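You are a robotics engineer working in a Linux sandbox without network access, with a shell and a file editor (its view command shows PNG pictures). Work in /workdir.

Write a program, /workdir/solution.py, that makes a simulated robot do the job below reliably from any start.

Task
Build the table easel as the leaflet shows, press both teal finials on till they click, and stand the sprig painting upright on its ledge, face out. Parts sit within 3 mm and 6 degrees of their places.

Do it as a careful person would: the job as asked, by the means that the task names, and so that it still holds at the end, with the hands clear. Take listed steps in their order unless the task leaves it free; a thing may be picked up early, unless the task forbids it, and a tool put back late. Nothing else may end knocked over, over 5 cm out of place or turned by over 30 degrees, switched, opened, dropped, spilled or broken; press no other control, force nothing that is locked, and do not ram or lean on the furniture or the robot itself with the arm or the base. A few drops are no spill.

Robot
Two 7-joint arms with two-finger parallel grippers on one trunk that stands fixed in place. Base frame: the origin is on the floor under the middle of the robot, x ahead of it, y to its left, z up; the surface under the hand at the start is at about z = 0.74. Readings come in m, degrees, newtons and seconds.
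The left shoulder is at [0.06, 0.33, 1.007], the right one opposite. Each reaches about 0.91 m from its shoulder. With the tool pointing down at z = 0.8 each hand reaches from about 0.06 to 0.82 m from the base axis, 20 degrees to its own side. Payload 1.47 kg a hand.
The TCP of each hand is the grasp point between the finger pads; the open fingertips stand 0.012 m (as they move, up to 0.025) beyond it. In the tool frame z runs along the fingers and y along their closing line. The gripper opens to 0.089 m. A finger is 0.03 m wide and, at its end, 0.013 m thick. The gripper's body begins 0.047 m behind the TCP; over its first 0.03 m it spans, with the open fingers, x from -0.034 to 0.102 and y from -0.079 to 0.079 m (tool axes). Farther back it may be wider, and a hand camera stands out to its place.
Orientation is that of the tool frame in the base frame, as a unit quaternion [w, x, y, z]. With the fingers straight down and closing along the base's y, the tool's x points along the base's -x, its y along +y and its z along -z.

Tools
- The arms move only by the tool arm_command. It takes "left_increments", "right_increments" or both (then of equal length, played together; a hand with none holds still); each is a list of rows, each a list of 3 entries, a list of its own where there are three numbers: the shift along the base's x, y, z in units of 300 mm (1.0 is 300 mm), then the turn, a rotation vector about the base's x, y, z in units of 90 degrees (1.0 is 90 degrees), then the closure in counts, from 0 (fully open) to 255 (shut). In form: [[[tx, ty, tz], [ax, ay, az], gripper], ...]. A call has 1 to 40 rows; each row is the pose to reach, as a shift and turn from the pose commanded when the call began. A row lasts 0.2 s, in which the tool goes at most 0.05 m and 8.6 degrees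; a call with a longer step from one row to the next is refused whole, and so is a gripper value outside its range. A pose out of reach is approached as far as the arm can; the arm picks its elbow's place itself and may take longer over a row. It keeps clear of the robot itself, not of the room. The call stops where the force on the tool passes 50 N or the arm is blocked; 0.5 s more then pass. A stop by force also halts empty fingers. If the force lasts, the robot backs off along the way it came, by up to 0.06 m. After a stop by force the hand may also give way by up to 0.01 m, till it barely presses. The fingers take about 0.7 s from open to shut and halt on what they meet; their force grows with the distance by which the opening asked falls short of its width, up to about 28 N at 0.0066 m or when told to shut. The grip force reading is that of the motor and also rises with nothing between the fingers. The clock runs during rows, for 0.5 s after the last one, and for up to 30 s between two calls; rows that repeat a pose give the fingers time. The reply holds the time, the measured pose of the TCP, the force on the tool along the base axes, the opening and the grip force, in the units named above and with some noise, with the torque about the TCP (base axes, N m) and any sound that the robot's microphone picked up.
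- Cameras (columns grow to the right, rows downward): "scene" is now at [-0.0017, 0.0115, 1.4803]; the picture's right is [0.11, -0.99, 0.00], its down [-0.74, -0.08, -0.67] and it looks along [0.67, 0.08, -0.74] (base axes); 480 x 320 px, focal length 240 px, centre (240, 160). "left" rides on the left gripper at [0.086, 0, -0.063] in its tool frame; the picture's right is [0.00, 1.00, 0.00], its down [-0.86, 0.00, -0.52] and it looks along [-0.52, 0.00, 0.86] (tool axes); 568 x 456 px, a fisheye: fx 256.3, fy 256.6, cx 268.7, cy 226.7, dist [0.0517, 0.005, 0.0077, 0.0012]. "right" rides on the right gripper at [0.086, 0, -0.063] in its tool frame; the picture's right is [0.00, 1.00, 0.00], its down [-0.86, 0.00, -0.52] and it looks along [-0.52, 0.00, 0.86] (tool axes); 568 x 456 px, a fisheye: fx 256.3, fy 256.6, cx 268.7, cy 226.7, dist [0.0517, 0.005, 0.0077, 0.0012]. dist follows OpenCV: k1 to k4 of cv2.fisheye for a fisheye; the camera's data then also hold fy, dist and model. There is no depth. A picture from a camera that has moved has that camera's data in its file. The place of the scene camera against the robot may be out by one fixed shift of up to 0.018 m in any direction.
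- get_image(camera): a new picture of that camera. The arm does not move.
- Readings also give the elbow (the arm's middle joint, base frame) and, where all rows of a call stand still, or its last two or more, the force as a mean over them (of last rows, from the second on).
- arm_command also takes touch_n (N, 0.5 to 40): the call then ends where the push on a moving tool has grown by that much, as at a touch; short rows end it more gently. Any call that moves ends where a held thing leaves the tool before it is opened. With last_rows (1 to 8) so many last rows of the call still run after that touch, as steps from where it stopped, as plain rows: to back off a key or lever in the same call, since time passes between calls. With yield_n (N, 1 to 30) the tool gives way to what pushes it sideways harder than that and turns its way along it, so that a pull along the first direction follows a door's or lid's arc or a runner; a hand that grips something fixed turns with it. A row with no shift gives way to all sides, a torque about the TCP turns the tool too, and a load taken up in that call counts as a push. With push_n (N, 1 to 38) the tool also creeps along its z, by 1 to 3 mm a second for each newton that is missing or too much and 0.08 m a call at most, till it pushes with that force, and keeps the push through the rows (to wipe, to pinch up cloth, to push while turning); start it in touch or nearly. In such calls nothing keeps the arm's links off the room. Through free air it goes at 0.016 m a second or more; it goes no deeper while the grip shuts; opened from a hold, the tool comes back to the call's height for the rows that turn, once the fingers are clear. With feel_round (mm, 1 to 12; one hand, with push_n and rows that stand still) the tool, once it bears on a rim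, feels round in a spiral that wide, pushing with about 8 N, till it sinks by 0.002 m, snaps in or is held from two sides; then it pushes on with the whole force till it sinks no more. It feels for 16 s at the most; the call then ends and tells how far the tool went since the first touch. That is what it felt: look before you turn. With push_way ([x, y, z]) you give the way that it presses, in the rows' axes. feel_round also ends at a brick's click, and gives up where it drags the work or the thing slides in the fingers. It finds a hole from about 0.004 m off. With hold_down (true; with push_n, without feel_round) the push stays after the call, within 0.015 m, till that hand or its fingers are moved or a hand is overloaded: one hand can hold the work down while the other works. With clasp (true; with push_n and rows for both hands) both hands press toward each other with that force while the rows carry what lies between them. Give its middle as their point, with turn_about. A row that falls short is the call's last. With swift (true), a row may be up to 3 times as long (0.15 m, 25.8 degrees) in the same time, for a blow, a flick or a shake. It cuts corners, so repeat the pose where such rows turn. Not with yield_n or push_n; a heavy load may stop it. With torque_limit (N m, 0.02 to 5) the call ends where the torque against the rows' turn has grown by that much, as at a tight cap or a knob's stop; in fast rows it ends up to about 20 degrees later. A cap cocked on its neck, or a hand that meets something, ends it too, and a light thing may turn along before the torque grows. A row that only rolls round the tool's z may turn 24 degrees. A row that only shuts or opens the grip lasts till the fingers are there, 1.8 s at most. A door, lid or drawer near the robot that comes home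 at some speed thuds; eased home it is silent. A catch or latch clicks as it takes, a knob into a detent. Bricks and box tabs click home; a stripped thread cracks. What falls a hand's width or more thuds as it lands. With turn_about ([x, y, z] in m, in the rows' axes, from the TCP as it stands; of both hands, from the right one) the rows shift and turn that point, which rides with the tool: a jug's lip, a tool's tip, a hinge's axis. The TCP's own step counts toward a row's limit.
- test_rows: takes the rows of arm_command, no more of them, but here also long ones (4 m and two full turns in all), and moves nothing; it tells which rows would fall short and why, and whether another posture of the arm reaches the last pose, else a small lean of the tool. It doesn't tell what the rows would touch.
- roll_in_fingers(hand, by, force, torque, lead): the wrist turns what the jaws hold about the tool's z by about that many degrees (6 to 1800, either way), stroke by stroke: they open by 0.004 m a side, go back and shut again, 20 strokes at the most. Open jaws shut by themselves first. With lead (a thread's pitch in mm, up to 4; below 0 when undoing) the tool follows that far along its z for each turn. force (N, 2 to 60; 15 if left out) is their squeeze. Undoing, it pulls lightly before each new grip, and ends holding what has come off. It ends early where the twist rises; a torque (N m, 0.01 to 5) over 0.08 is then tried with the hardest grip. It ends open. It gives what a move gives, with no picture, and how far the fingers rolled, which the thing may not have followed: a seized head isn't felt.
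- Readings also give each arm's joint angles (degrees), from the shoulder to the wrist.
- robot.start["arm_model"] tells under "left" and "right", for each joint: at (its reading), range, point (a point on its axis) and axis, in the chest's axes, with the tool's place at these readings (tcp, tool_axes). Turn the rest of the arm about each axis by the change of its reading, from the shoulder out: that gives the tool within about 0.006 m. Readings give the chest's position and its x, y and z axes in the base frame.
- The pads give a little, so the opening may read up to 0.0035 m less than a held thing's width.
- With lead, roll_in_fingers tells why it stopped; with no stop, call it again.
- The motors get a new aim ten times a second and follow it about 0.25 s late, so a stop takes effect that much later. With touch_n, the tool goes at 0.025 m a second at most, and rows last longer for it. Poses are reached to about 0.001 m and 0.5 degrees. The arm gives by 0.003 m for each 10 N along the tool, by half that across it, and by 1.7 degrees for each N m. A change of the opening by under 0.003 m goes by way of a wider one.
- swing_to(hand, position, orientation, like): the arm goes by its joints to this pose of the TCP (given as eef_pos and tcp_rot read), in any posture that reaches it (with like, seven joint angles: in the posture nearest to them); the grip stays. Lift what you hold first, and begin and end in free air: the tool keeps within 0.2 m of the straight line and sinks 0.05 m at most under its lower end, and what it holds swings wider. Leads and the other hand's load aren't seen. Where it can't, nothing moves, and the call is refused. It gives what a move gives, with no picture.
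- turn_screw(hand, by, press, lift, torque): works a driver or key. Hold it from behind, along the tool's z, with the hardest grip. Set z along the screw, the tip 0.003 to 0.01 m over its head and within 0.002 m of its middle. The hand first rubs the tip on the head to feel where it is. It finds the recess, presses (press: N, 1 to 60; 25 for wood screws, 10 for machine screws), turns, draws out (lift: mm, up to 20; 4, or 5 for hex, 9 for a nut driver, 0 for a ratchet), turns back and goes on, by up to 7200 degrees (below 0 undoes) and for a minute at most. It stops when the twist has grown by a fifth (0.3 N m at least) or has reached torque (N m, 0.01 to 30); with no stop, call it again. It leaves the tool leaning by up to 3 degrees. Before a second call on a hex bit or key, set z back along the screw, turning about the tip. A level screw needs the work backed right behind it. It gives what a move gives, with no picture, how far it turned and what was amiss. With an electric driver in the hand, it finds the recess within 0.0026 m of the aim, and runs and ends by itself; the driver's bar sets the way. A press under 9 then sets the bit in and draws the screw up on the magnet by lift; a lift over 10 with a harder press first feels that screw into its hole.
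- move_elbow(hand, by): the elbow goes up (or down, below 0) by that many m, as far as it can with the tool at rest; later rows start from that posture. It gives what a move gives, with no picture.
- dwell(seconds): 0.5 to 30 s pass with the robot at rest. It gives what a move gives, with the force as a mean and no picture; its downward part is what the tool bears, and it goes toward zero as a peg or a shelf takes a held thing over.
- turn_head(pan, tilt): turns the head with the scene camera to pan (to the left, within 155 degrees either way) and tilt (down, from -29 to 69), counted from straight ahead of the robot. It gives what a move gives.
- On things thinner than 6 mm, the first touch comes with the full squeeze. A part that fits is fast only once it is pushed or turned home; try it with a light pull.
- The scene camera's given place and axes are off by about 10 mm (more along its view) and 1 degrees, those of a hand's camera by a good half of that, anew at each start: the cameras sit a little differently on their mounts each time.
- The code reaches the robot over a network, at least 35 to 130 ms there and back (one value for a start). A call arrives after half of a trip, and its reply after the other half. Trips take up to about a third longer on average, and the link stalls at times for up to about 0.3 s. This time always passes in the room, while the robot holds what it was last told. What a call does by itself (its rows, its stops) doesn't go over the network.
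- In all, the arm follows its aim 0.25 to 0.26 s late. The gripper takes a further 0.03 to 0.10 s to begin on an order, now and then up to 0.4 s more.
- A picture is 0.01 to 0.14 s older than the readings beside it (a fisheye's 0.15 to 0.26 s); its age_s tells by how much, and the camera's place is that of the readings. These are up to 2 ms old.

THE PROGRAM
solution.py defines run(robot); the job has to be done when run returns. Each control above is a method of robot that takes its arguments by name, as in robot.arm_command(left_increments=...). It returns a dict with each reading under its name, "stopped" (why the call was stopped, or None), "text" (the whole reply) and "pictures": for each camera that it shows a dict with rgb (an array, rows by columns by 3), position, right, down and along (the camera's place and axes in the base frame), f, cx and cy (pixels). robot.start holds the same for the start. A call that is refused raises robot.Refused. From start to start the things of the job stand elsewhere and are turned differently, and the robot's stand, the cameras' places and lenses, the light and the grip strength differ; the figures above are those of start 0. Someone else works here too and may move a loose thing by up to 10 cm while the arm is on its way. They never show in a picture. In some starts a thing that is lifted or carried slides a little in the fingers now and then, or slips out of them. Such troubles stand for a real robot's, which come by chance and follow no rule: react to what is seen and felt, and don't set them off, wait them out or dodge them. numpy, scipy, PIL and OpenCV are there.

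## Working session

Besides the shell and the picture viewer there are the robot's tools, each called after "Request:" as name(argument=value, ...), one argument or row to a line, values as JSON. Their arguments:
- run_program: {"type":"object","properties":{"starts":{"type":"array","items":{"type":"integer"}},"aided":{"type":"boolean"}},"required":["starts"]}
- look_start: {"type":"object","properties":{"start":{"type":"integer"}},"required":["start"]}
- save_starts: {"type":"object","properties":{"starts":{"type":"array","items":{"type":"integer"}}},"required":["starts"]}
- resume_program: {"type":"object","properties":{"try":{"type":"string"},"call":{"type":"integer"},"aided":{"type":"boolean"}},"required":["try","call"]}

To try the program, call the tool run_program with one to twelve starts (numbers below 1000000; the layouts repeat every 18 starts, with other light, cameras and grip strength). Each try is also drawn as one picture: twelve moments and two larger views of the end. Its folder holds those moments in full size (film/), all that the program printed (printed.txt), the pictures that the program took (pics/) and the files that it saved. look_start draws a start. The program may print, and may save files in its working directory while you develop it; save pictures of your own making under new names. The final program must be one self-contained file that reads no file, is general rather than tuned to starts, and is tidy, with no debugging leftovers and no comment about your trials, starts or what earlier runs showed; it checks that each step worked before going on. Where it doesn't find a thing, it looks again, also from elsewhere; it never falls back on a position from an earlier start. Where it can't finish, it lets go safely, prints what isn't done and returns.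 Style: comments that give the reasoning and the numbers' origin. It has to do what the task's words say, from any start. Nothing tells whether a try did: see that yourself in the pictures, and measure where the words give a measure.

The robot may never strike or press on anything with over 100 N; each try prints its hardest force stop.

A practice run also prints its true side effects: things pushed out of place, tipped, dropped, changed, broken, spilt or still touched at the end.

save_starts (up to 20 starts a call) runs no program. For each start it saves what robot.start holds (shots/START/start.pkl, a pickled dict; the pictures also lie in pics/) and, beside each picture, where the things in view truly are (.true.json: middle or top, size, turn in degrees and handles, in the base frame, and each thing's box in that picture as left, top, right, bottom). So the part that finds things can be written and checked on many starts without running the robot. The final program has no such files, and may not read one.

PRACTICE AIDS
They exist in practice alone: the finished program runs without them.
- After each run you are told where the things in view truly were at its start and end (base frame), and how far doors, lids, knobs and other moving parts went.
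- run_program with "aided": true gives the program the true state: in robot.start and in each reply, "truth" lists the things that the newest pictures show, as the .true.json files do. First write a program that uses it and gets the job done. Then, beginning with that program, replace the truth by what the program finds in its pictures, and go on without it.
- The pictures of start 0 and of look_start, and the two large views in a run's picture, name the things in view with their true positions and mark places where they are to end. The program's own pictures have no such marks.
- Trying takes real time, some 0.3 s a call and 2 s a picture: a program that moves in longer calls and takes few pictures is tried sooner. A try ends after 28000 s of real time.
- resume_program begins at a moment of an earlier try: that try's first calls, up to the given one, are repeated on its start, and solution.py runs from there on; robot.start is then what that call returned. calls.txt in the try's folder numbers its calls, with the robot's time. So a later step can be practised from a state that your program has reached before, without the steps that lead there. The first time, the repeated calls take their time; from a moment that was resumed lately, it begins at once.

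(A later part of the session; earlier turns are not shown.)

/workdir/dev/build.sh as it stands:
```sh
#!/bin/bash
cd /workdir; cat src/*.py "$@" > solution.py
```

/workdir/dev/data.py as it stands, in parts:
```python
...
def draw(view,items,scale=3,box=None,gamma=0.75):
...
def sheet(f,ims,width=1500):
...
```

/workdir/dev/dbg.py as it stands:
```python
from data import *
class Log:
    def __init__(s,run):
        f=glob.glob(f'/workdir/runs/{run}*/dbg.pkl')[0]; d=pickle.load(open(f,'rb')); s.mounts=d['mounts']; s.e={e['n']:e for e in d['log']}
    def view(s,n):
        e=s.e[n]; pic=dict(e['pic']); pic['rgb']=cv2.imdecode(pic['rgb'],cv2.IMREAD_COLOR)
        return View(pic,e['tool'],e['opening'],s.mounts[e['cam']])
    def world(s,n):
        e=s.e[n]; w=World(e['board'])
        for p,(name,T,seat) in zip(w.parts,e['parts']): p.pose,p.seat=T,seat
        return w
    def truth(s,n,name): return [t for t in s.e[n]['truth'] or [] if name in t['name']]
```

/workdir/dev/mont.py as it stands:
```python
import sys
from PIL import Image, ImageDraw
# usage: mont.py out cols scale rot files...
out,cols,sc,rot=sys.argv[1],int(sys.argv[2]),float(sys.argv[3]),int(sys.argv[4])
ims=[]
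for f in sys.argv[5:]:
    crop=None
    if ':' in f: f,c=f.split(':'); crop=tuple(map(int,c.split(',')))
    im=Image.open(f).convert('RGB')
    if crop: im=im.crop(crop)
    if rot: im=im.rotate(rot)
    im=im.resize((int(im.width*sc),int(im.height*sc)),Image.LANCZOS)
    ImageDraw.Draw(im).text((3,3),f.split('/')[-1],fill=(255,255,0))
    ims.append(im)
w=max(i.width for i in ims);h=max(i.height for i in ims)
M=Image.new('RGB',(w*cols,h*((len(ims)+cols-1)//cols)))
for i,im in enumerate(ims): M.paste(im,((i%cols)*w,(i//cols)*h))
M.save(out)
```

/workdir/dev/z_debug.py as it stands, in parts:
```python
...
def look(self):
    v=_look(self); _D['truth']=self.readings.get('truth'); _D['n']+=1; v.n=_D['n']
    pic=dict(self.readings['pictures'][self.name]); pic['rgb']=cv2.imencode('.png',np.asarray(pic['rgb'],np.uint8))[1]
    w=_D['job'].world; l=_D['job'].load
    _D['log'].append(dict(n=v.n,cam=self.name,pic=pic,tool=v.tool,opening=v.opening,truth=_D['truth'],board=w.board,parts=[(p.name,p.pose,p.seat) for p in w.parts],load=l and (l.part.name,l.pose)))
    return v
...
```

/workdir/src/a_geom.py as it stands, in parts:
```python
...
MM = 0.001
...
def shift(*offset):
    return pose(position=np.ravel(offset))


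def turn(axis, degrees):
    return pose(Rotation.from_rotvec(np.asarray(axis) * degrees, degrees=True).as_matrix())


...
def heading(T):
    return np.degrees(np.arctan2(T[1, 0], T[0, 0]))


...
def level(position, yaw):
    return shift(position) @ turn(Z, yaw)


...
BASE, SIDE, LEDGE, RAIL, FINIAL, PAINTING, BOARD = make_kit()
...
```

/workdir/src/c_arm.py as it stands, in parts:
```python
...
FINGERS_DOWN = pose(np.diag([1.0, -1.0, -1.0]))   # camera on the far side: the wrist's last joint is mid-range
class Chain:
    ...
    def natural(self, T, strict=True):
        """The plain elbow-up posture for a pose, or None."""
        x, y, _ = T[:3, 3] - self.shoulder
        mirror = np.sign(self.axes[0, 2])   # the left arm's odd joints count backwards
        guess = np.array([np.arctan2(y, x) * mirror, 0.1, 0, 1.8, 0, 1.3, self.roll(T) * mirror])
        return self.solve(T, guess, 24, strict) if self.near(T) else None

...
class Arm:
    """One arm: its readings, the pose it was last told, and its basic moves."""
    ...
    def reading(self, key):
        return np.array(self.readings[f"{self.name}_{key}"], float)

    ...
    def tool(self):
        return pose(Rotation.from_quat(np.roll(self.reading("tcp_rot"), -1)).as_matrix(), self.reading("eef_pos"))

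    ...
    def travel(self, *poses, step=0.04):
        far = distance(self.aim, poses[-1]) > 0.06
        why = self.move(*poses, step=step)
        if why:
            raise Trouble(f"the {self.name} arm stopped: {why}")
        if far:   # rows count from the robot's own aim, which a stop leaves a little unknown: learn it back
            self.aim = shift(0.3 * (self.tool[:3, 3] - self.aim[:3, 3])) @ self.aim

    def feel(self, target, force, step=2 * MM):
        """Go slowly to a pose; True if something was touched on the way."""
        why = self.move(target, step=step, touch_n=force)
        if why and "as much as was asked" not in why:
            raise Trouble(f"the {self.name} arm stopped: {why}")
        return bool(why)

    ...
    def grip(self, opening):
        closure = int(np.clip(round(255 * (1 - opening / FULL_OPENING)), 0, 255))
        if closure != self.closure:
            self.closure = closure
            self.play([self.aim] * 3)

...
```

```bash
cd /workdir/dev; dmesg 2>/dev/null | tail -3; python -c "
from dbg import *
for r,ns in (('024_start23',range(56,62)),('024_start18',range(48,54)),('024_start21',range(47,53))):
  L=Log(r)
  for n in ns: print(r,n, L.e[n]['tool'][:3,3]*1000, [(t['centre'],t['tilt'],t['foot_top_z']) for t in L.e[n]['truth'] if 'paint' in t['name'] or 'ledge' in t['name']])
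L=Log('024_start18'); M=Log('024_start23')
def it(L,n):
  w=L.world(n); l=L.e[n]['load']; return [(PAINTING,L.e[n]['tool']@l[1])]
sheet('/tmp/a.png',[draw(L.view(51),it(L,51),2,(60,60,500,456)),draw(M.view(60),it(M,60),2,(60,60,500,456))],1800)
"
```

```text
024_start23 56 [501.8  -0.  937.6] [([0.5, 0.001, 0.796], 0, [0.786, 0.807]), ([0.502, 0.0, 0.88], 90, [0.829, 0.931])]
024_start23 57 [502.4  -1.2 919.6] [([0.5, 0.001, 0.796], 0, [0.786, 0.807]), ([0.502, -0.001, 0.862], 90, [0.811, 0.913])]
024_start23 58 [502.3  -0.5 912.2] [([0.5, 0.001, 0.797], 0, [0.786, 0.807]), ([0.502, -0.001, 0.854], 90, [0.803, 0.905])]
024_start23 59 [502.7  -1.  921.1] [([0.5, 0.0, 0.796], 0, [0.786, 0.807]), ([0.502, -0.001, 0.864], 90, [0.813, 0.915])]
024_start23 60 [502.8   0.7 912. ] [([0.5, 0.001, 0.797], 0, [0.786, 0.807]), ([0.502, 0.001, 0.854], 90, [0.803, 0.905])]
024_start23 61 [520.    0.5 977.8] [([0.5, 0.0, 0.796], 0, [0.786, 0.807]), ([0.518, 0.0, 0.848], 72, [0.798, 0.898])]
024_start18 48 [549.3 100.3 937.4] [([0.549, 0.1, 0.796], 0, [0.786, 0.807]), ([0.549, 0.101, 0.878], 90, [0.827, 0.929])]
024_start18 49 [551.2  98.3 921.1] [([0.549, 0.1, 0.796], 0, [0.786, 0.807]), ([0.552, 0.098, 0.862], 90, [0.81, 0.913])]
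024_start18 50 [551.   98.1 918.9] [([0.549, 0.1, 0.796], 0, [0.786, 0.807]), ([0.552, 0.099, 0.86], 90, [0.808, 0.911])]
024_start18 51 [551.1  97.9 911.9] [([0.549, 0.1, 0.797], 0, [0.786, 0.807]), ([0.552, 0.099, 0.853], 90, [0.801, 0.904])]
024_start18 52 [551.6  97.  918.2] [([0.549, 0.1, 0.796], 0, [0.786, 0.807]), ([0.551, 0.098, 0.859], 90, [0.808, 0.91])]
024_start18 53 [551.9  97.2 911.5] [([0.55, 0.1, 0.796], 0, [0.786, 0.807]), ([0.553, 0.1, 0.852], 91, [0.8, 0.905])]
024_start21 47 [500.3 -50.4 936.3] [([0.499, -0.049, 0.796], 0, [0.786, 0.807]), ([0.5, -0.05, 0.879], 90, [0.829, 0.93])]
024_start21 48 [500.6 -49.5 919.8] [([0.499, -0.049, 0.796], 0, [0.786, 0.807]), ([0.5, -0.049, 0.863], 90, [0.812, 0.914])]
024_start21 49 [501.6 -49.2 912.1] [([0.499, -0.049, 0.796], 0, [0.786, 0.807]), ([0.502, -0.048, 0.855], 90, [0.804, 0.907])]
024_start21 50 [501.3 -49.4 920.6] [([0.499, -0.049, 0.796], 0, [0.786, 0.807]), ([0.502, -0.049, 0.864], 90, [0.812, 0.915])]
024_start21 51 [500.9 -49.  911. ] [([0.499, -0.049, 0.797], 0, [0.786, 0.807]), ([0.501, -0.048, 0.854], 90, [0.803, 0.905])]
024_start21 52 [519.2 -49.4 977.5] [([0.499, -0.05, 0.796], 0, [0.786, 0.807]), ([0.517, -0.047, 0.848], 72, [0.798, 0.898])]
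```

View /tmp/a.png

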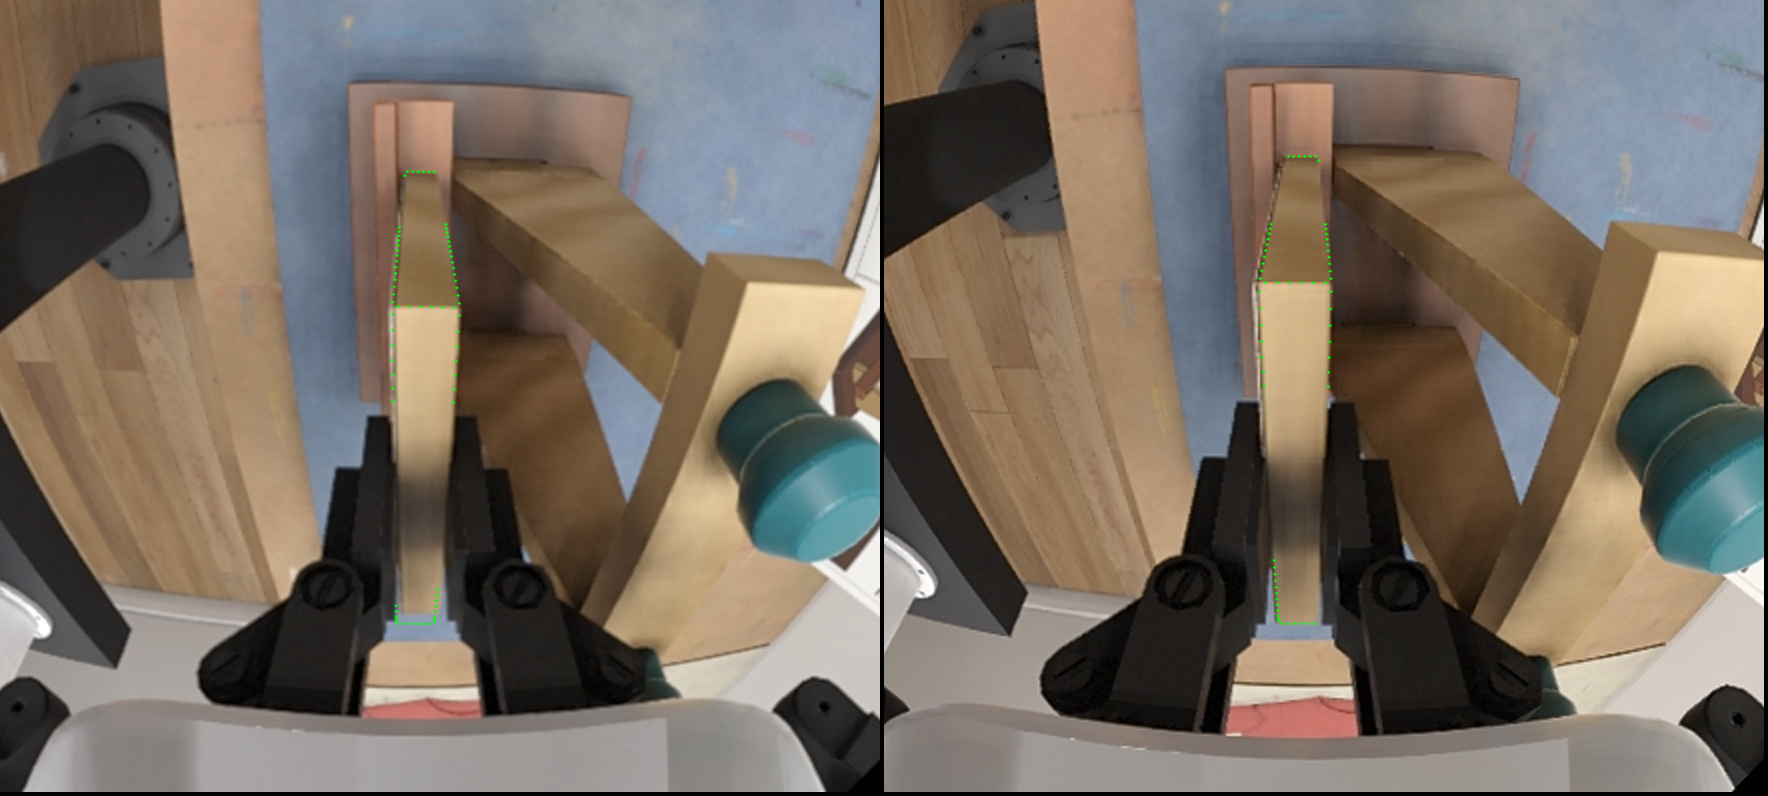

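```bash
cd /workdir; cat > dev/z_x.py <<'E'

def run(robot):
    np.set_printoptions(precision=2,suppress=True)
    a=Arm(robot,dict(robot.start),'right')
    def pk(tag):
        r=robot.get_image(camera='right')
        print(tag,a.tool[:3,3]*1000,'F',a.reading('ft_force'),'T',a.reading('wrist_torque'),[(t['centre'],t['foot_top_z']) for t in r['truth'] if 'paint' in t['name']])
    up=a.aim.copy()
    a.travel(shift(0,0,0.914-a.aim[2,3])@a.aim,step=0.002)
    for i in range(10):
        a.travel(shift(0,0,-0.001)@a.aim,step=0.002); pk(i)
        if a.reading('ft_force')[2]>9: break
    for f,st in ((5,0.002),(3,0.001),(2,0.002)):
        a.travel(up,step=0.003)
        a.feel(shift(0,0,-0.022)@a.aim,f,step=st); pk('feel'); print(a.readings['text'][:420])
E
dev/build.sh dev/z_x.py; sed -n 189,193p runs/024_start23/calls.txt
```

```text
189 512.8 s get_image
190 516.0 s arm_command
191 516.8 s get_image
192 520.3 s arm_command
193 521.1 s get_image
```

Request:
resume_program(
  try="024_start23",
  call=191,
  aided=true,
)

```text
start 23: the program ran to its end; ended at 538 s after 30 calls; force stops 0; side effects: te rail is still touched; te painting is still touched; picture: runs/025_start23/film.png
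truly, at the start (base frame, m): easel side middle [0.531, 0.19, 0.841], turned -90.0 degrees; easel side middle [0.532, -0.19, 0.841], turned -90.0 degrees; easel ledge middle [0.458, 0.278, 0.756], turned 26.0 degrees; easel top rail middle [0.671, -0.051, 0.752], turned 36.0 degrees; sprig painting middle [0.667, -0.28, 0.801], turned -90.0 degrees; teal finial middle [0.735, 0.24, 0.757], turned 11.0 degrees; teal finial middle [0.63, -0.213, 0.757], turned 28.0 degrees; red t-shirt middle [0.562, -0.75, 0.742]; easel base middle [0.532, 0.0, 0.755], turned -90.0 degrees
truly, at the end (base frame, m): easel side middle [0.541, 0.042, 0.847], turned -90.0 degrees; easel side middle [0.541, -0.042, 0.847], turned -90.0 degrees; easel ledge middle [0.504, 0.0, 0.804], turned -90.0 degrees; easel top rail middle [0.574, 0.0, 0.921], turned 90.0 degrees; sprig painting middle [0.527, -0.002, 0.854], turned -90.0 degrees; teal finial middle [0.606, -0.025, 0.757], turned 73.0 degrees; teal finial middle [0.575, -0.042, 0.939], turned -8.0 degrees; easel base middle [0.532, 0.0, 0.755], turned -90.0 degrees; blue project board middle [0.592, 0.0, 0.754], turned -90.0 degrees; table easel leaflet middle [0.862, 0.0, 0.873], turned -90.0 degrees
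T [ 0.04 -0.05  0.05] [([0.527, -0.003, 0.854], [0.805, 0.903])]
2 [502.1  -1.5 912.7] F [-1.4  0.2  2.6] T [ 0.04 -0.1   0.01] [([0.527, -0.003, 0.854], [0.805, 0.903])]
3 [502.3  -1.  912.2] F [-1.9 -0.1  3.4] T [ 0.02 -0.21  0.01] [([0.527, -0.002, 0.854], [0.805, 0.903])]
4 [502.4  -0.8 911.5] F [-1.8  0.4  5.3] T [ 0.07 -0.31 -0.02] [([0.527, -0.002, 0.854], [0.805, 0.903])]
5 [502.3  -1.  911.3] F [-1.6 -0.1  5.1] T [ 0.03 -0.3   0.  ] [([0.527, -0.002, 0.854], [0.805, 0.903])]
6 [503.   -1.1 910.5] F [-1.2 -0.3  4.8] T [ 0.03 -0.32  0.01] [([0.526, -0.002, 0.854], [0.805, 0.903])]
7 [502.4  -0.4 909.7] F [-0.6 -0.7  5.3] T [-0.02 -0.34 -0.01] [([0.524, -0.002, 0.854], [0.804, 0.903])]
8 [502.3  -0.3 909. ] F [-1.4 -0.1  6. ] T [ 0.03 -0.37 -0.05] [([0.523, -0.002, 0.854], [0.804, 0.903])]
9 [503.1  -0.5 908.7] F [-2.   0.6  7.3] T [ 0.03 -0.43 -0.06] [([0.523, -0.002, 0.854], [0.804, 0.904])]
feel [502.3  -0.7 911.9] F [-1.2 -0.5  0.7] T [ 0.05 -0.06  0.03] [([0.527, -0.002, 0.854], [0.805, 0.903])]
clock: 529.6
left_eef_pos: [0.3294, 0.5189, 1.1079]
left_tcp_rot: [0.002, 0.966, 0.259, 0.001]
left_ft_force: [-0.7, 0.0, 0.0]
left_wrist_torque: [0.03, 0.01, 0.02]
left_width: 0.0414
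left_grasp_force: 0.0
left_joint angles: [-50.2, -28.9, 10.7, 120.3, 5.5, 88.1, -11.0]
left_elbow: [0.0071, 0.246, 1.2881]
right_eef_pos: [0.5023, -0.0007, 0.9119]
right_tcp_rot: [0.004, 0.711, 0.704, -0.004]
right_ft_force: [-1.2, -0.5
feel [502.3  -1.2 912.1] F [-1.5  0.   0.6] T [0.02 0.   0.01] [([0.527, -0.002, 0.854], [0.805, 0.902])]
clock: 534.2
left_eef_pos: [0.3294, 0.5189, 1.1079]
left_tcp_rot: [0.002, 0.966, 0.259, 0.001]
left_ft_force: [0.8, 0.4, -0.4]
left_wrist_torque: [0.04, 0.02, 0.05]
left_width: 0.0414
left_grasp_force: 0.0
left_joint angles: [-50.2, -28.9, 10.7, 120.3, 5.5, 88.1, -11.0]
left_elbow: [0.0071, 0.246, 1.2881]
right_eef_pos: [0.5023, -0.0012, 0.9121]
right_tcp_rot: [0.004, 0.711, 0.703, -0.003]
right_ft_force: [-1.5, 0.0,
feel [502.2  -0.7 912.4] F [-0.8 -0.1  0.2] T [ 0.03 -0.04  0.  ] [([0.527, -0.002, 0.854], [0.805, 0.902])]
clock: 537.7
left_eef_pos: [0.3294, 0.5189, 1.108]
left_tcp_rot: [0.002, 0.966, 0.259, 0.001]
left_ft_force: [0.9, 0.1, -0.2]
left_wrist_torque: [-0.04, 0.0, -0.02]
left_width: 0.0414
left_grasp_force: 0.1
left_joint angles: [-50.2, -28.9, 10.7, 120.3, 5.5, 88.1, -11.0]
left_elbow: [0.0071, 0.246, 1.2881]
right_eef_pos: [0.5022, -0.0007, 0.9124]
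right_tcp_rot: [0.001, 0.711, 0.703, -0.006]
right_ft_force: [-0.8, -0.1
```

View /workdir/runs/024_start23/film.png

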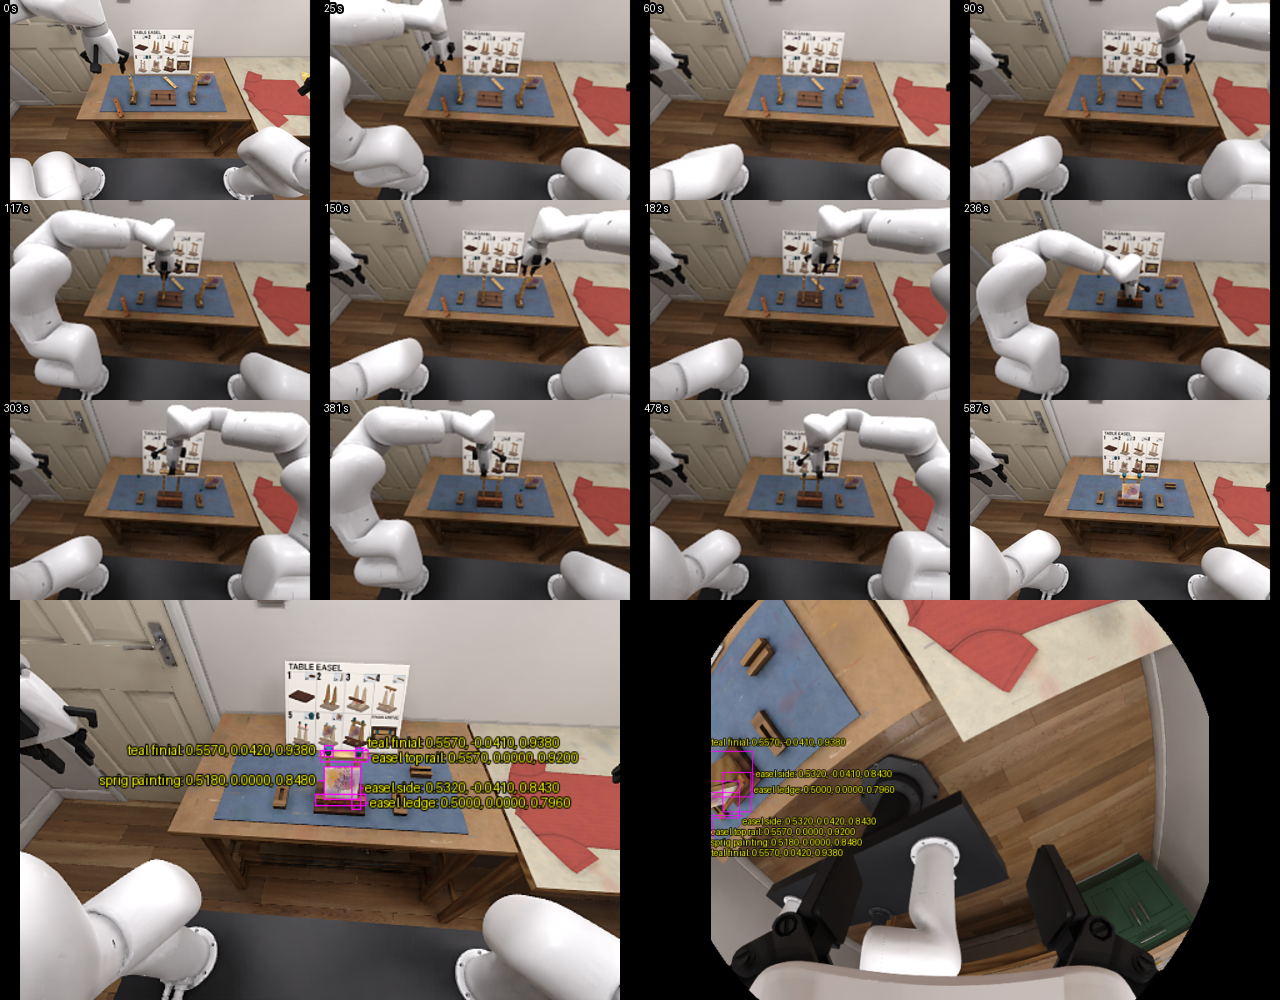

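```bash
cd /workdir; cat > dev/z_x.py <<'E'

def run(robot):
    np.set_printoptions(precision=2,suppress=True)
    R=dict(robot.start); a=Arm(robot,R,'right'); l=Arm(robot,R,'left')
    def pk(tag):
        r=robot.get_image(camera='right')
        print(tag,a.tool[:3,3]*1000,'F',a.reading('ft_force'),'T',a.reading('wrist_torque'),[(t['centre'],t['foot_top_z']) for t in r['truth'] if 'paint' in t['name']])
    a.closure=255
    up=a.aim.copy()
    a.travel(shift(0,0,0.914-a.aim[2,3])@a.aim,step=0.002)
    for i in range(10):
        a.travel(shift(0,0,-0.001)@a.aim,step=0.002); pk(i)
        if a.reading('ft_force')[2]>7: break
    T=shift(0.5,0.16,0.99)@turn(X,-45)@turn(Z,90)@FINGERS_DOWN
    print(T, l.chain.natural(T))
    l.travel(shift(0,0.1,0.1)@T,T); l.look()
    l.travel(shift(0.06,0,0)@T); l.look()
    a.travel(up,step=0.003)
E
dev/build.sh dev/z_x.py
```

```text
(no output)
```

Request:
resume_program(
  try="024_start21",
  call=160,
  aided=true,
)

```text
start 21: the program ran to its end; ended at 445 s after 20 calls; force stops 0; side effects: te painting is still touched; picture: runs/026_start21/film.png
truly, at the start (base frame, m): easel side middle [0.531, 0.14, 0.841], turned -90.0 degrees; easel side middle [0.532, -0.24, 0.841], turned -90.0 degrees; easel ledge middle [0.537, 0.32, 0.756], turned 30.0 degrees; easel top rail middle [0.731, 0.261, 0.752], turned -86.0 degrees; sprig painting middle [0.667, -0.33, 0.801], turned -90.0 degrees; teal finial middle [0.519, 0.062, 0.757], turned 120.0 degrees; teal finial middle [0.744, -0.318, 0.757], turned 93.0 degrees; easel base middle [0.532, -0.05, 0.755], turned -90.0 degrees; red t-shirt middle [0.562, -0.8, 0.742]; blue project board middle [0.592, -0.05, 0.754], turned -90.0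 degrees
truly, at the end (base frame, m): easel side middle [0.532, -0.007, 0.843], turned -90.0 degrees; easel side middle [0.532, -0.091, 0.843], turned -90.0 degrees; easel ledge middle [0.499, -0.05, 0.796], turned -90.0 degrees; easel top rail middle [0.556, -0.05, 0.92], turned -90.0 degrees; sprig painting middle [0.5, -0.05, 0.862], turned -90.0 degrees; teal finial middle [0.556, -0.007, 0.938], turned 133.0 degrees; teal finial middle [0.557, -0.091, 0.938], turned -169.0 degrees; easel base middle [0.532, -0.05, 0.755], turned -90.0 degrees; blue project board middle [0.592, -0.05, 0.754], turned -90.0 degrees; table easel leaflet middle [0.862, -0.05, 0.873], turned -90.0 degrees
0 [500.9 -50.1 912.5] F [ 0.2  0.6 -0.9] T [-0.04  0.    0.  ] [([0.501, -0.05, 0.855], [0.804, 0.906])]
1 [501.2 -49.8 912.5] F [ 0.3 -1.   1.8] T [ 0.02 -0.1  -0.02] [([0.502, -0.05, 0.855], [0.804, 0.906])]
2 [501.7 -49.5 912.1] F [-2.4 -0.1  3.3] T [ 0.02 -0.23 -0.03] [([0.502, -0.049, 0.855], [0.804, 0.906])]
3 [501.6 -49.3 912. ] F [-0.8 -1.   4.6] T [ 0.   -0.23  0.01] [([0.502, -0.049, 0.855], [0.804, 0.906])]
4 [501.6 -49.3 912. ] F [-0.4 -0.4  5.5] T [ 0.02 -0.21 -0.02] [([0.502, -0.049, 0.855], [0.804, 0.906])]
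5 [501.8 -49.4 911.8] F [-1.2 -0.6  5.8] T [ 0.02 -0.27 -0.04] [([0.502, -0.049, 0.855], [0.804, 0.906])]
6 [501.9 -49.  911.8] F [-1.4 -0.1  8. ] T [ 0.01 -0.33 -0.01] [([0.503, -0.049, 0.855], [0.804, 0.905])]
[[ 0.    1.    0.    0.5 ]
 [ 0.71 -0.   -0.71  0.16]
 [-0.71  0.   -0.71  0.99]
 [ 0.    0.    0.    1.  ]] [ 0.17 -0.05 -0.12  2.18  0.88  1.15  1.18]
```

```bash
cd /workdir; ls runs/026_start21/pics | tail -5; python dev/mont.py /tmp/a.png 2 1.6 0 $(ls runs/026_start21/pics/*left.png | tail -2)
```

```text
210_right.png
212_left.json
212_left.png
214_left.json
214_left.png
```

View /tmp/a.png

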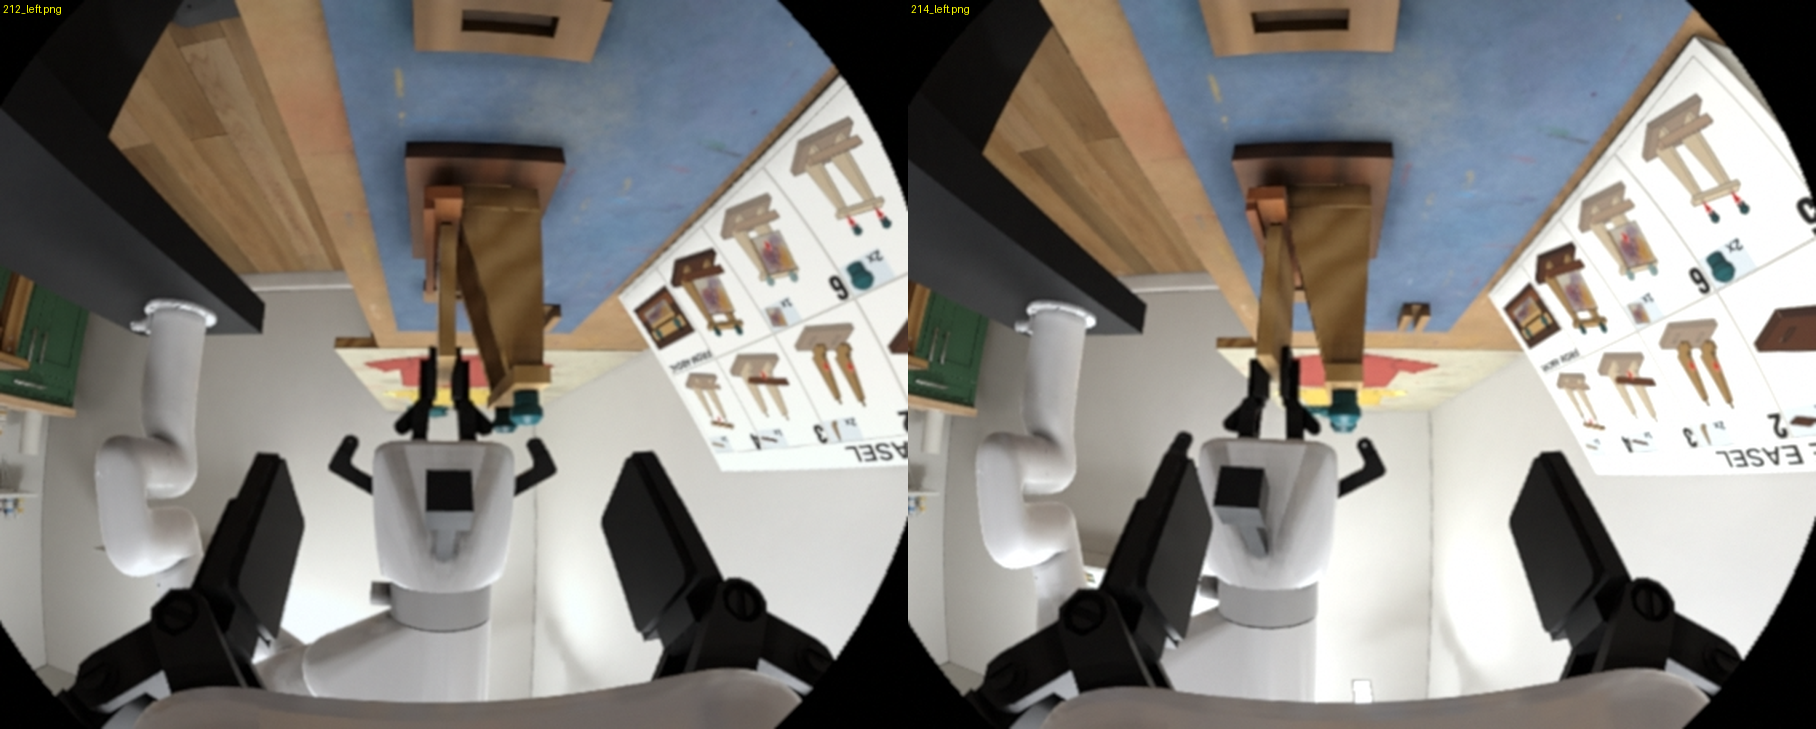

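```bash
cd /workdir; grep -B3 "STEP left finial" runs/024_start21/log.txt | cut -c1-100; grep "pick rail" runs/024_start21/log.txt;  cat > dev/z_x.py <<'E'

def run(robot):
    np.set_printoptions(precision=2,suppress=True)
    R=dict(robot.start); arms=[Arm(robot,R,n) for n in ('left','right')]
    a=min(arms,key=lambda a:abs(a.tool[1,3]+0.05)); s=a.sign
    a.closure=100
    def probe(x,y,yaw,tag):
        T=level((x,y,1.0),yaw)@FINGERS_DOWN
        a.travel(level((*a.aim[:2,3],1.0),heading(a.aim))@FINGERS_DOWN,T,shift(0,0,-0.04)@T)
        hit=a.feel(shift(0,0,-0.13)@T,2.5,step=0.003)
        print(tag,hit,'behind',round((0.926-a.tool[2,3])*1000,1),'x',round((0.544-a.tool[0,3])*1000,1),'y',round((a.tool[1,3]+0.05)*1000,1),'w',round(a.opening*1000,1))
        a.travel(shift(0,0,0.04)@a.aim,step=0.015)
    for w in (0.012,0.044):
        a.travel(shift(0,0,1.0-a.aim[2,3])@a.aim); a.grip(w)
        for d in (18,24,30,38,46,54,62,70,78):
            probe(0.544-d*MM-w/2,-0.05,90*s,d)
    a.travel(shift(0,0,1.0-a.aim[2,3])@a.aim); a.grip(0.012)
    for e in (4,9,14,19,24):
        probe(0.544-0.04,-0.05+s*(0.066+e*MM),90*s,f'e{e}')
E
dev/build.sh dev/z_x.py
```

```text
[758s c110 p33]   release
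[766s c113 p34]     track base s=0.70 n=890 d=[-0.1  0.1  0.5] r=[0.2 0.  0.1] 
[767s c113 p34]     track rail s=0.84 n=115 d=[ 0.  -0.2  0.9] r=[ 0.2  0.  -0.1] err [ 0.1  0.2 -0.
[767s c113 p34] STEP left finial
[685s c96 p29]   pick rail left at [731.2 261.3 772.3] lean 0 roll 80 grasp [ 0.   0.  27.7] open 42 cost 0.1
```

Request:
resume_program(
  try="024_start21",
  call=113,
  aided=true,
)

```text
start 21: the program ran to its end; ended at 528 s after 75 calls; force stops 0; side effects: none; picture: runs/027_start21/film.png
truly, at the start (base frame, m): easel side middle [0.531, 0.14, 0.841], turned -90.0 degrees; easel side middle [0.532, -0.24, 0.841], turned -90.0 degrees; easel ledge middle [0.537, 0.32, 0.756], turned 30.0 degrees; easel top rail middle [0.731, 0.261, 0.752], turned -86.0 degrees; sprig painting middle [0.667, -0.33, 0.801], turned -90.0 degrees; teal finial middle [0.519, 0.062, 0.757], turned 120.0 degrees; teal finial middle [0.744, -0.318, 0.757], turned 93.0 degrees; easel base middle [0.532, -0.05, 0.755], turned -90.0 degrees; red t-shirt middle [0.562, -0.8, 0.742]; blue project board middle [0.592, -0.05, 0.754], turned -90.0 degrees
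truly, at the end (base frame, m): easel side middle [0.531, -0.008, 0.843], turned -90.0 degrees; easel side middle [0.532, -0.092, 0.843], turned -90.0 degrees; easel ledge middle [0.5, -0.05, 0.796], turned -90.0 degrees; easel top rail middle [0.556, -0.051, 0.92], turned -90.0 degrees; sprig painting middle [0.667, -0.33, 0.801], turned -90.0 degrees; teal finial middle [0.744, -0.318, 0.757], turned 93.0 degrees; easel base middle [0.532, -0.05, 0.755], turned -90.0 degrees; blue project board middle [0.592, -0.05, 0.754], turned -90.0 degrees; table easel leaflet middle [0.862, -0.05, 0.873], turned -90.0 degrees
18 True behind 13.3 x 23.7 y -0.8 w 11.5
24 True behind 13.6 x 29.5 y -0.9 w 12.1
30 True behind 13.5 x 35.9 y -0.5 w 11.6
38 True behind 14.2 x 44.0 y -0.7 w 11.9
46 False behind 56.2 x 52.0 y -0.2 w 11.9
54 False behind 55.7 x 59.9 y -0.5 w 11.9
62 False behind 56.2 x 67.8 y -0.7 w 11.9
70 False behind 55.7 x 75.9 y -0.7 w 11.9
78 False behind 56.0 x 84.2 y -0.3 w 11.9
18 True behind 21.0 x 40.2 y -0.5 w 43.5
24 True behind 21.8 x 45.9 y -1.1 w 44.1
30 True behind 22.0 x 51.9 y -0.8 w 44.1
38 True behind 24.0 x 60.0 y -0.9 w 44.1
46 False behind 55.9 x 67.4 y -0.5 w 44.1
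54 False behind 55.7 x 76.0 y -0.4 w 44.1
62 False behind 56.5 x 84.0 y -0.2 w 44.1
70 False behind 55.6 x 92.0 y 0.0 w 44.1
78 False behind 55.0 x 100.0 y -0.6 w 44.1
e4 True behind 46.4 x 39.5 y 69.5 w 12.2
e9 True behind 46.7 x 40.4 y 74.3 w 12.2
e14 True behind 46.9 x 39.1 y 78.9 w 12.2
e19 True behind 48.2 x 39.8 y 84.5 w 12.2
e24 False behind 56.6 x 39.7 y 89.6 w 12.2
```

```bash
cd /workdir; sed -n 3,200p runs/024_start19/log.txt | grep -v "track base\|track side s" | head -50 | cut -c1-200; echo; grep -A60 "STEP ledge" runs/024_start20/log.txt | grep -v "track base\|track side s" | head -50 | cut -c1-220
```

```text
[435s c36 p14]   search 
      base [532.1  99.7 763.7] tilt 0 err [ 0.1 -0.3 -0.3] yaw 0.1 
      side LOST 
      side [531.3 -90.1 762.6] tilt 0 err [-0.8 -0.2  0.6] yaw 0.2 
      painting [ 666.4 -179.7  750.1] tilt 0 err [-0.6  0.2  0.1] yaw 0.5 
      rail [699.3 167.6 745.7] tilt 0 err [-0.7 -0.4 -0.3] yaw -0.1 
      ledge [678.  305.5 745.7] tilt 0 err [-0.1  0.6  0.2] yaw -0.1 
      finial [723.5  -4.8 745.7] tilt 0 err [-0.5  0.2  0.2] yaw 86.6 
      finial [470.8 227.6 745.7] tilt 0 err [-0.2 -0.4  0.2] yaw -27.9
[435s c36 p14] STEP left side
[435s c36 p14]   pick side left at [555.2 -90.2 900.8] lean 0 roll -41 grasp [ 24.    0.  138.2] open 30 cost 0.0
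[470s c45 p16]   gripped w=12.0 dq=[-23.   6.  37.  -1. -27.   4.  13.]
[474s c46 p16] INJECT drop of side at row 2/5 [532.  -63.1 891.6]
Trying again: injected drop.
[480s c48 p16]   recover
[480s c48 p16]   release
[483s c50 p16]   audit
[514s c57 p19]    truth: l side [532. 290. 841.] y-90 t0; l side [607.  26. 767.] y-42 t92;  ledge [680. 302. 756.] y34 t0; p rail [700. 168. 752.] y-94 t0; inting [ 667. -180.  801.] y-90 t90; finial
[514s c57 p19]   find
[552s c63 p22]   search 
      side [551.  -29.5 770.5] tilt 92 err [ 0.2 -0.1  0.9] yaw 85.8
[578s c67 p24]   confirm side True 0.54 tilt 91 head -46 err [0.2 0.8 2.8] yaw 85.8
[578s c67 p24] STEP left side
[578s c67 p24]   regrasp
Trying again: the side cannot be taken where it lies.
[579s c67 p24]   recover
[579s c67 p24]   audit
[612s c73 p27]    truth: l side [532. 290. 841.] y-90 t0; l side [607.  26. 767.] y-42 t92;  ledge [680. 302. 756.] y34 t0; p rail [700. 168. 752.] y-94 t0; inting [ 667. -180.  801.] y-90 t90; finial
[612s c73 p27] STEP left side
[612s c73 p27]   regrasp
Trying again: the side cannot be taken where it lies.
[613s c73 p27]   recover
[613s c73 p27]   audit
[644s c79 p30]    truth: l side [532. 290. 841.] y-90 t0; l side [607.  26. 767.] y-42 t92;  ledge [680. 302. 756.] y34 t0; p rail [700. 168. 752.] y-94 t0; inting [ 667. -180.  801.] y-90 t90; finial
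[644s c79 p30] STEP left side
[644s c79 p30]   regrasp
Trying again: the side cannot be taken where it lies.
[647s c79 p30]   recover
[647s c79 p30]   audit
[683s c85 p33]    truth: l side [532. 290. 841.] y-90 t0; l side [607.  26. 767.] y-42 t92;  ledge [680. 302. 756.] y34 t0; p rail [700. 168. 752.] y-94 t0; inting [ 667. -180.  801.] y-90 t90; finial
[683s c85 p33] STEP left side
[683s c85 p33]   regrasp
Stopped: the side cannot be taken where it lies.
Not done: left side, right side, ledge, rail, left finial, right finial, painting.
[692s c87 p33] end, clock 280.2

[590s c68 p24] STEP ledge
[591s c68 p24]   pick ledge left at [567.1 463.6 773.2] lean 0 roll -31 grasp [-3.5  0.  27.7] open 45 cost 0.0
[608s c71 p25]   confirm ledge True 0.83 0.59 0.55 0.41 0.59 0.57 0.35 0.49 tilt 0 head 136 err [ 0.3 -0.8 -0. ] yaw 0.1
[618s c74 p26]     track ledge s=0.74 n=269 d=[ 0.2  0.1 -0.3] r=[-0. -0. -0.] 
[624s c76 p26]   gripped w=26.8 dq=[-8.  0.  9. -0. -6.  0.  4.]
[630s c77 p26]     STOPPED stopped in row 8 (left hand): the held thing left the tool; the commanded pose is now the measured one [566.9 463.3 802.9]
Trying again: the left arm stopped: stopped in row 8 (left hand): the held thing left the tool; the commanded pose is now the measured one.
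[630s c77 p26]   recover
[630s c77 p26]   release
[633s c79 p26]   audit
[665s c86 p29]    truth: l side [482. 192. 843.] y-90 t0; l side [481. 109. 843.] y-90 t0;  ledge [568. 464. 756.] y46 t0; p rail [620. -12. 752.] y171 t0; inting [ 617. -130.  801.] y-90 t90; finial [553. 277. 757.] y41
[665s c86 p29]   find
[693s c92 p32]   search 
      ledge [565.1 466.8 745.5] tilt 0 err [-0.4  0.3 -0. ] yaw -0.0
[718s c96 p34]   confirm ledge True 0.83 0.47 0.42 0.47 0.42 0.00 0.58 0.47 tilt 0 head 136 err [-0.2  0.6 -0. ] yaw 0.1
[718s c96 p34] STEP ledge
[719s c96 p34]   pick ledge left at [567.8 464.6 773.2] lean 0 roll -31 grasp [-3.5  0.  27.7] open 45 cost 0.0
[734s c99 p35]     track ledge s=0.86 n=269 d=[-0.3 -0.8 -0.2] r=[-0.  -0.   0.1] 
[744s c102 p36]     track ledge s=0.75 n=269 d=[ 0.1 -0.2  0. ] r=[-0.  0.  0.] 
[747s c103 p36]   gripped w=26.7 dq=[  9.   0. -10.  -0.   7.   0.  -5.]
[753s c104 p36] INJECT drop of ledge at row 22/25 [479.5 228.6 965.8]
[757s c105 p36]     STOPPED stopped in row 1 (left hand): the held thing left the tool; the commanded pose is now the measured one [568.8 464.7 803.9]
Trying again: injected drop.
[760s c106 p36]   recover
[760s c106 p36]   release
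[763s c108 p36]   audit
[796s c115 p39]    truth: l side [482. 192. 843.] y-90 t0; l side [481. 109. 843.] y-90 t0;  ledge [570. 463. 756.] y46 t0; p rail [620. -12. 752.] y171 t0; inting [ 617. -130.  801.] y-90 t90; finial [553. 277. 757.] y4
[796s c115 p39]   find
Trying again: the left arm stopped: out of reach.
[803s c116 p39]   recover
[803s c116 p39]   audit
Trying again: the left arm stopped: out of reach.
[806s c117 p39]   recover
[806s c117 p39]   audit
Trying again: the left arm stopped: out of reach.
[808s c118 p39]   recover
[808s c118 p39]   audit
Stopped: the left arm stopped: out of reach.
Not done: ledge, rail, left finial, right finial, painting.
[813s c120 p39] end, clock 365.1
```

```bash
cd /workdir; grep -A32 "STEP right finial" runs/024_start29/log.txt | head -40| cut -c1-200; echo; grep -A200 "INJECT drop of side at row 4" runs/024_start26/log.txt | grep -v "track base\|track side s" | head -64 | cut -c1-190
```

```text
[1026s c165 p51] STEP right finial
[1035s c165 p51]   pick finial right at [547.6 -95.5 778.8] lean 12 roll -71 grasp [ 0.5  0.  33.3] open 41 cost 0.5
[1063s c169 p52]   confirm finial True 0.67 0.36 0.41 0.37 0.52 0.46 0.39 0.54 0.54 0.51 tilt 0 head -62 err [ 1.  -0.6  0. ] yaw 76.1
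[1072s c172 p53]     track finial s=0.69 n=72 d=[ 0.  -0.5  0.2] r=[-0.  0.  0.] 
[1075s c173 p53]   gripped w=22.8 dq=[-15.   1.  17.  -1. -11.   3.   7.]
[1085s c175 p53]     STOPPED stopped in row 9 (right hand): the held thing left the tool; the commanded pose is now the measured one [572.  -59.1 943.2]
Trying again: the right arm stopped: stopped in row 9 (right hand): the held thing left the tool; the commanded pose is now the measured one.
[1085s c175 p53]   recover
[1085s c175 p53]   release
[1089s c177 p53]   audit
[1129s c185 p56]     track base s=0.68 n=2856 d=[ 0.5 -0.9  0.8] r=[-0.2  0.1  0.2] 
[1129s c185 p56]     track finial s=0.64 n=179 d=[0.1 0.  0.3] r=[-0.  0.  0.] err [-0.7  0.1 -0.7] yaw -40.8
[1129s c185 p56]     track rail s=0.65 n=435 d=[0.  0.  0.1] r=[-0.2 -0.3  0.1] err [ 0.5  0.1 -0.5] yaw 0.3
[1130s c185 p56]     track ledge s=0.76 n=627 d=[-0.1  0.1  0.1] r=[-0.1  0.2  0.2] err [ 0.7  0.1 -0.2] yaw 0.3
[1130s c185 p56]     track side s=0.70 n=305 d=[-1.2  0.2 -6.2] r=[-0.   0.4  0.1] err [-1.4  0.4 -6.9] yaw 0.3
[1131s c185 p56]     track side s=0.66 n=322 d=[-0.3 -0.  -1.3] r=[-0.1  0.3 -0.3] err [ 0.3  0.1 -1.9] yaw -0.2
[1131s c185 p56]    truth: l side [431. 142. 843.] y-90 t0; l side [432.  58. 843.] y-90 t0;  ledge [399. 100. 796.] y-90 t0; p rail [455. 100. 920.] y-90 t180; inting [ 567. -180.  801.] y-90 t90; fi
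[1131s c185 p56]   find
[1169s c191 p59]   search 
      finial [525.8 -32.3 768.5] tilt 180 err [-0.2 -0.3  0. ] yaw -57.7
[1195s c195 p61]   confirm finial True 0.69 0.46 0.36 0.45 0.43 0.36 0.44 0.46 0.41 0.35 tilt 180 head 142 err [ 0.3 -0.3  0. ] yaw -39.5
[1195s c195 p61] STEP right finial
[1195s c195 p61]   regrasp
Trying again: the finial cannot be taken where it lies.
[1198s c195 p61]   recover
[1198s c195 p61]   audit
[1234s c201 p64]     track base s=0.67 n=2854 d=[-0.2  0.1 -0.2] r=[-0.   0.1  0. ] 
[1234s c201 p64]     track finial s=0.67 n=176 d=[0.2 0.  0.3] r=[0.  0.1 0. ] err [-0.5  0.2 -0.9] yaw -40.8
[1235s c201 p64]     track rail s=0.67 n=440 d=[ 0.1 -0.3 -0.1] r=[-0.1 -0.3  0.1] err [ 0.5 -0.1 -0.9] yaw 0.3
[1235s c201 p64]     track ledge s=0.73 n=605 d=[-0.3  0.1  0.4] r=[0.  0.1 0.1] err [0.4 0.2 0. ] yaw 0.3
[1236s c201 p64]     track side s=0.65 n=331 d=[-0.2  0.3 -0.4] r=[ 0.   0.3 -0.5] err [-0.4  0.5 -1.3] yaw -0.3
[1236s c201 p64]     track side s=0.71 n=318 d=[-0.4 -0.  -0.6] r=[-0.1  0.2  0.2] err [ 0.   0.2 -1.4] yaw 0.4
[1236s c201 p64]    truth: l side [431. 142. 843.] y-90 t0; l side [432.  58. 843.] y-90 t0;  ledge [399. 100. 796.] y-90 t0; p rail [455. 100. 920.] y-90 t180; inting [ 567. -180.  801.] y-90 t90; fi
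[1236s c201 p64] STEP right finial
[1236s c201 p64]   regrasp
Trying again: the finial cannot be taken where it lies.
[1241s c201 p64]   recover
[1241s c201 p64]   audit
[1278s c207 p67]     track base s=0.68 n=2854 d=[0.2 0.1 0.1] r=[ 0. -0. -0.] 
[1278s c207 p67]     track finial s=0.63 n=176 d=[-0.  -0.1  0.4] r=[-0.  0.  0.] err [-0.8  0.2 -0.7] yaw -40.8

[676s c90 p30] INJECT drop of side at row 4/7 [431.5 -16.3 889.7]
Trying again: injected drop.
[680s c92 p30]   recover
[680s c92 p30]   release
[683s c94 p30]   audit
[720s c102 p33]    truth: l side [431. 142. 843.] y-90 t0; l side [433.  49. 770.] y-94 t90;  ledge [445. 393. 756.] y-17 t0; p rail [411. -20. 752.] y-168 t0; inting [ 567. -180.  801.] y-9
[720s c102 p33]   find
[755s c108 p36]   search 
      side [423.6 -30.  769.4] tilt 90 err [-0.1 -0.5 -0.6] yaw -2.8
[779s c112 p38]   confirm side True 0.78 tilt 90 head -7 err [ 0.3 -0.1 -0.6] yaw -2.8
[779s c112 p38] STEP right side
[780s c112 p38]   regrasp
[782s c112 p38]   pick side left at [455.   67.5 789.3] lean 0 roll 68 grasp [ 19.4 -19.8 100. ] open 62 cost 1.2
[807s c119 p40]   gripped w=45.3 dq=[-8.  0.  8.  0. -4.  0.  3.]
[812s c120 p40]   set_down
[826s c122 p41]     track side in hand s=0.78 n=171 d=[4.3 0.5 0.6] r=[-1.3 -3.4  0.1] err [ 0.7  0.2 -0.2] yaw 11.1
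Trying again: the side has slid so that the hand has no room.
[826s c122 p41]   recover
[831s c123 p42]     track side in hand s=0.79 n=171 d=[ 0. -0. -0.] r=[-0. -0.  0.] err [ 0.7  0.2 -0.2] yaw 11.1
[831s c123 p42]   set_down
[834s c123 p42]   let_go
[855s c125 p42]   release
[860s c127 p42]   audit
[895s c134 p45]    truth: l side [431. 142. 843.] y-90 t0; l side [552.  40. 752.] y87 t90;  ledge [445. 393. 756.] y-17 t0; p rail [411. -20. 752.] y-168 t0; inting [ 567. -180.  801.] y-90
[895s c134 p45]   find
[928s c140 p48]   search 
      side [552.5 -39.7 750.8] tilt 90 err [ 0.5 -0.7 -1.2] yaw 3.0
[952s c144 p50]   confirm side True 0.75 tilt 90 head -0 err [ 0.5 -0.4 -1.2] yaw 2.8
[952s c144 p50] STEP right side
[952s c144 p50]   pick side left at [572.8  69.2 775. ] lean 38 roll 68 grasp [ 20.2 -24.1 108.7] open 62 cost 1.6
[972s c149 p51]     feel 6N -> True short by [1.4 3.9 8.2] F=[-1.5  0.   1.3] 
Trying again: the left hand met something.
[975s c150 p51]   recover
[975s c150 p51]   audit
[1010s c157 p54]    truth: l side [431. 142. 843.] y-90 t0; l side [592.  88. 752.] y83 t90;  ledge [445. 393. 756.] y-17 t0; p rail [411. -20. 752.] y-168 t0; inting [ 567. -180.  801.] y-9
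[1010s c157 p54] STEP right side
[1010s c157 p54]   pick side left at [572.1  69.  775.2] lean 38 roll 68 grasp [ 20.2 -24.1 108.7] open 62 cost 1.6
Trying again: the side is gone.
[1022s c160 p55] STEP right side
[1022s c160 p55]   find
[1063s c167 p58]   search 
      side [588.6   8.7 750.8] tilt 90 err [ 0.1 -0.4 -1.2] yaw 4.5
[1087s c171 p60]   confirm side True 0.78 tilt 90 head -3 err [ 0.2 -0.2 -1.2] yaw 4.4
[1087s c171 p60]   regrasp
Trying again: the side cannot be taken where it lies.
[1088s c171 p60]   recover
[1088s c171 p60]   audit
[1128s c177 p63]    truth: l side [431. 142. 843.] y-90 t0; l side [592.  88. 752.] y83 t90;  ledge [445. 393. 756.] y-17 t0; p rail [411. -20. 752.] y-168 t0; inting [ 567. -180.  801.] y-9
[1128s c177 p63] STEP right side
[1128s c177 p63]   regrasp
Trying again: the side cannot be taken where it lies.
[1131s c177 p63]   recover
[1131s c177 p63]   audit
[1170s c183 p66]    truth: l side [431. 142. 843.] y-90 t0; l side [592.  88. 752.] y83 t90;  ledge [445. 393. 756.] y-17 t0; p rail [411. -20. 752.] y-168 t0; inting [ 567. -180.  801.] y-9
[1170s c183 p66] STEP right side
[1170s c183 p66]   regrasp
Trying again: the side cannot be taken where it lies.
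[1172s c183 p66]   recover
[1172s c183 p66]   audit
[1205s c189 p69]    truth: l side [431. 142. 843.] y-90 t0; l side [592.  88. 752.] y83 t90;  ledge [445. 393. 756.] y-17 t0; p rail [411. -20. 752.] y-168 t0; inting [ 567. -180.  801.] y-9
[1205s c189 p69] STEP right side
[1205s c189 p69]   regrasp
Stopped: the side cannot be taken where it lies.
Not done: right side, ledge, rail, left finial, right finial, painting.
```

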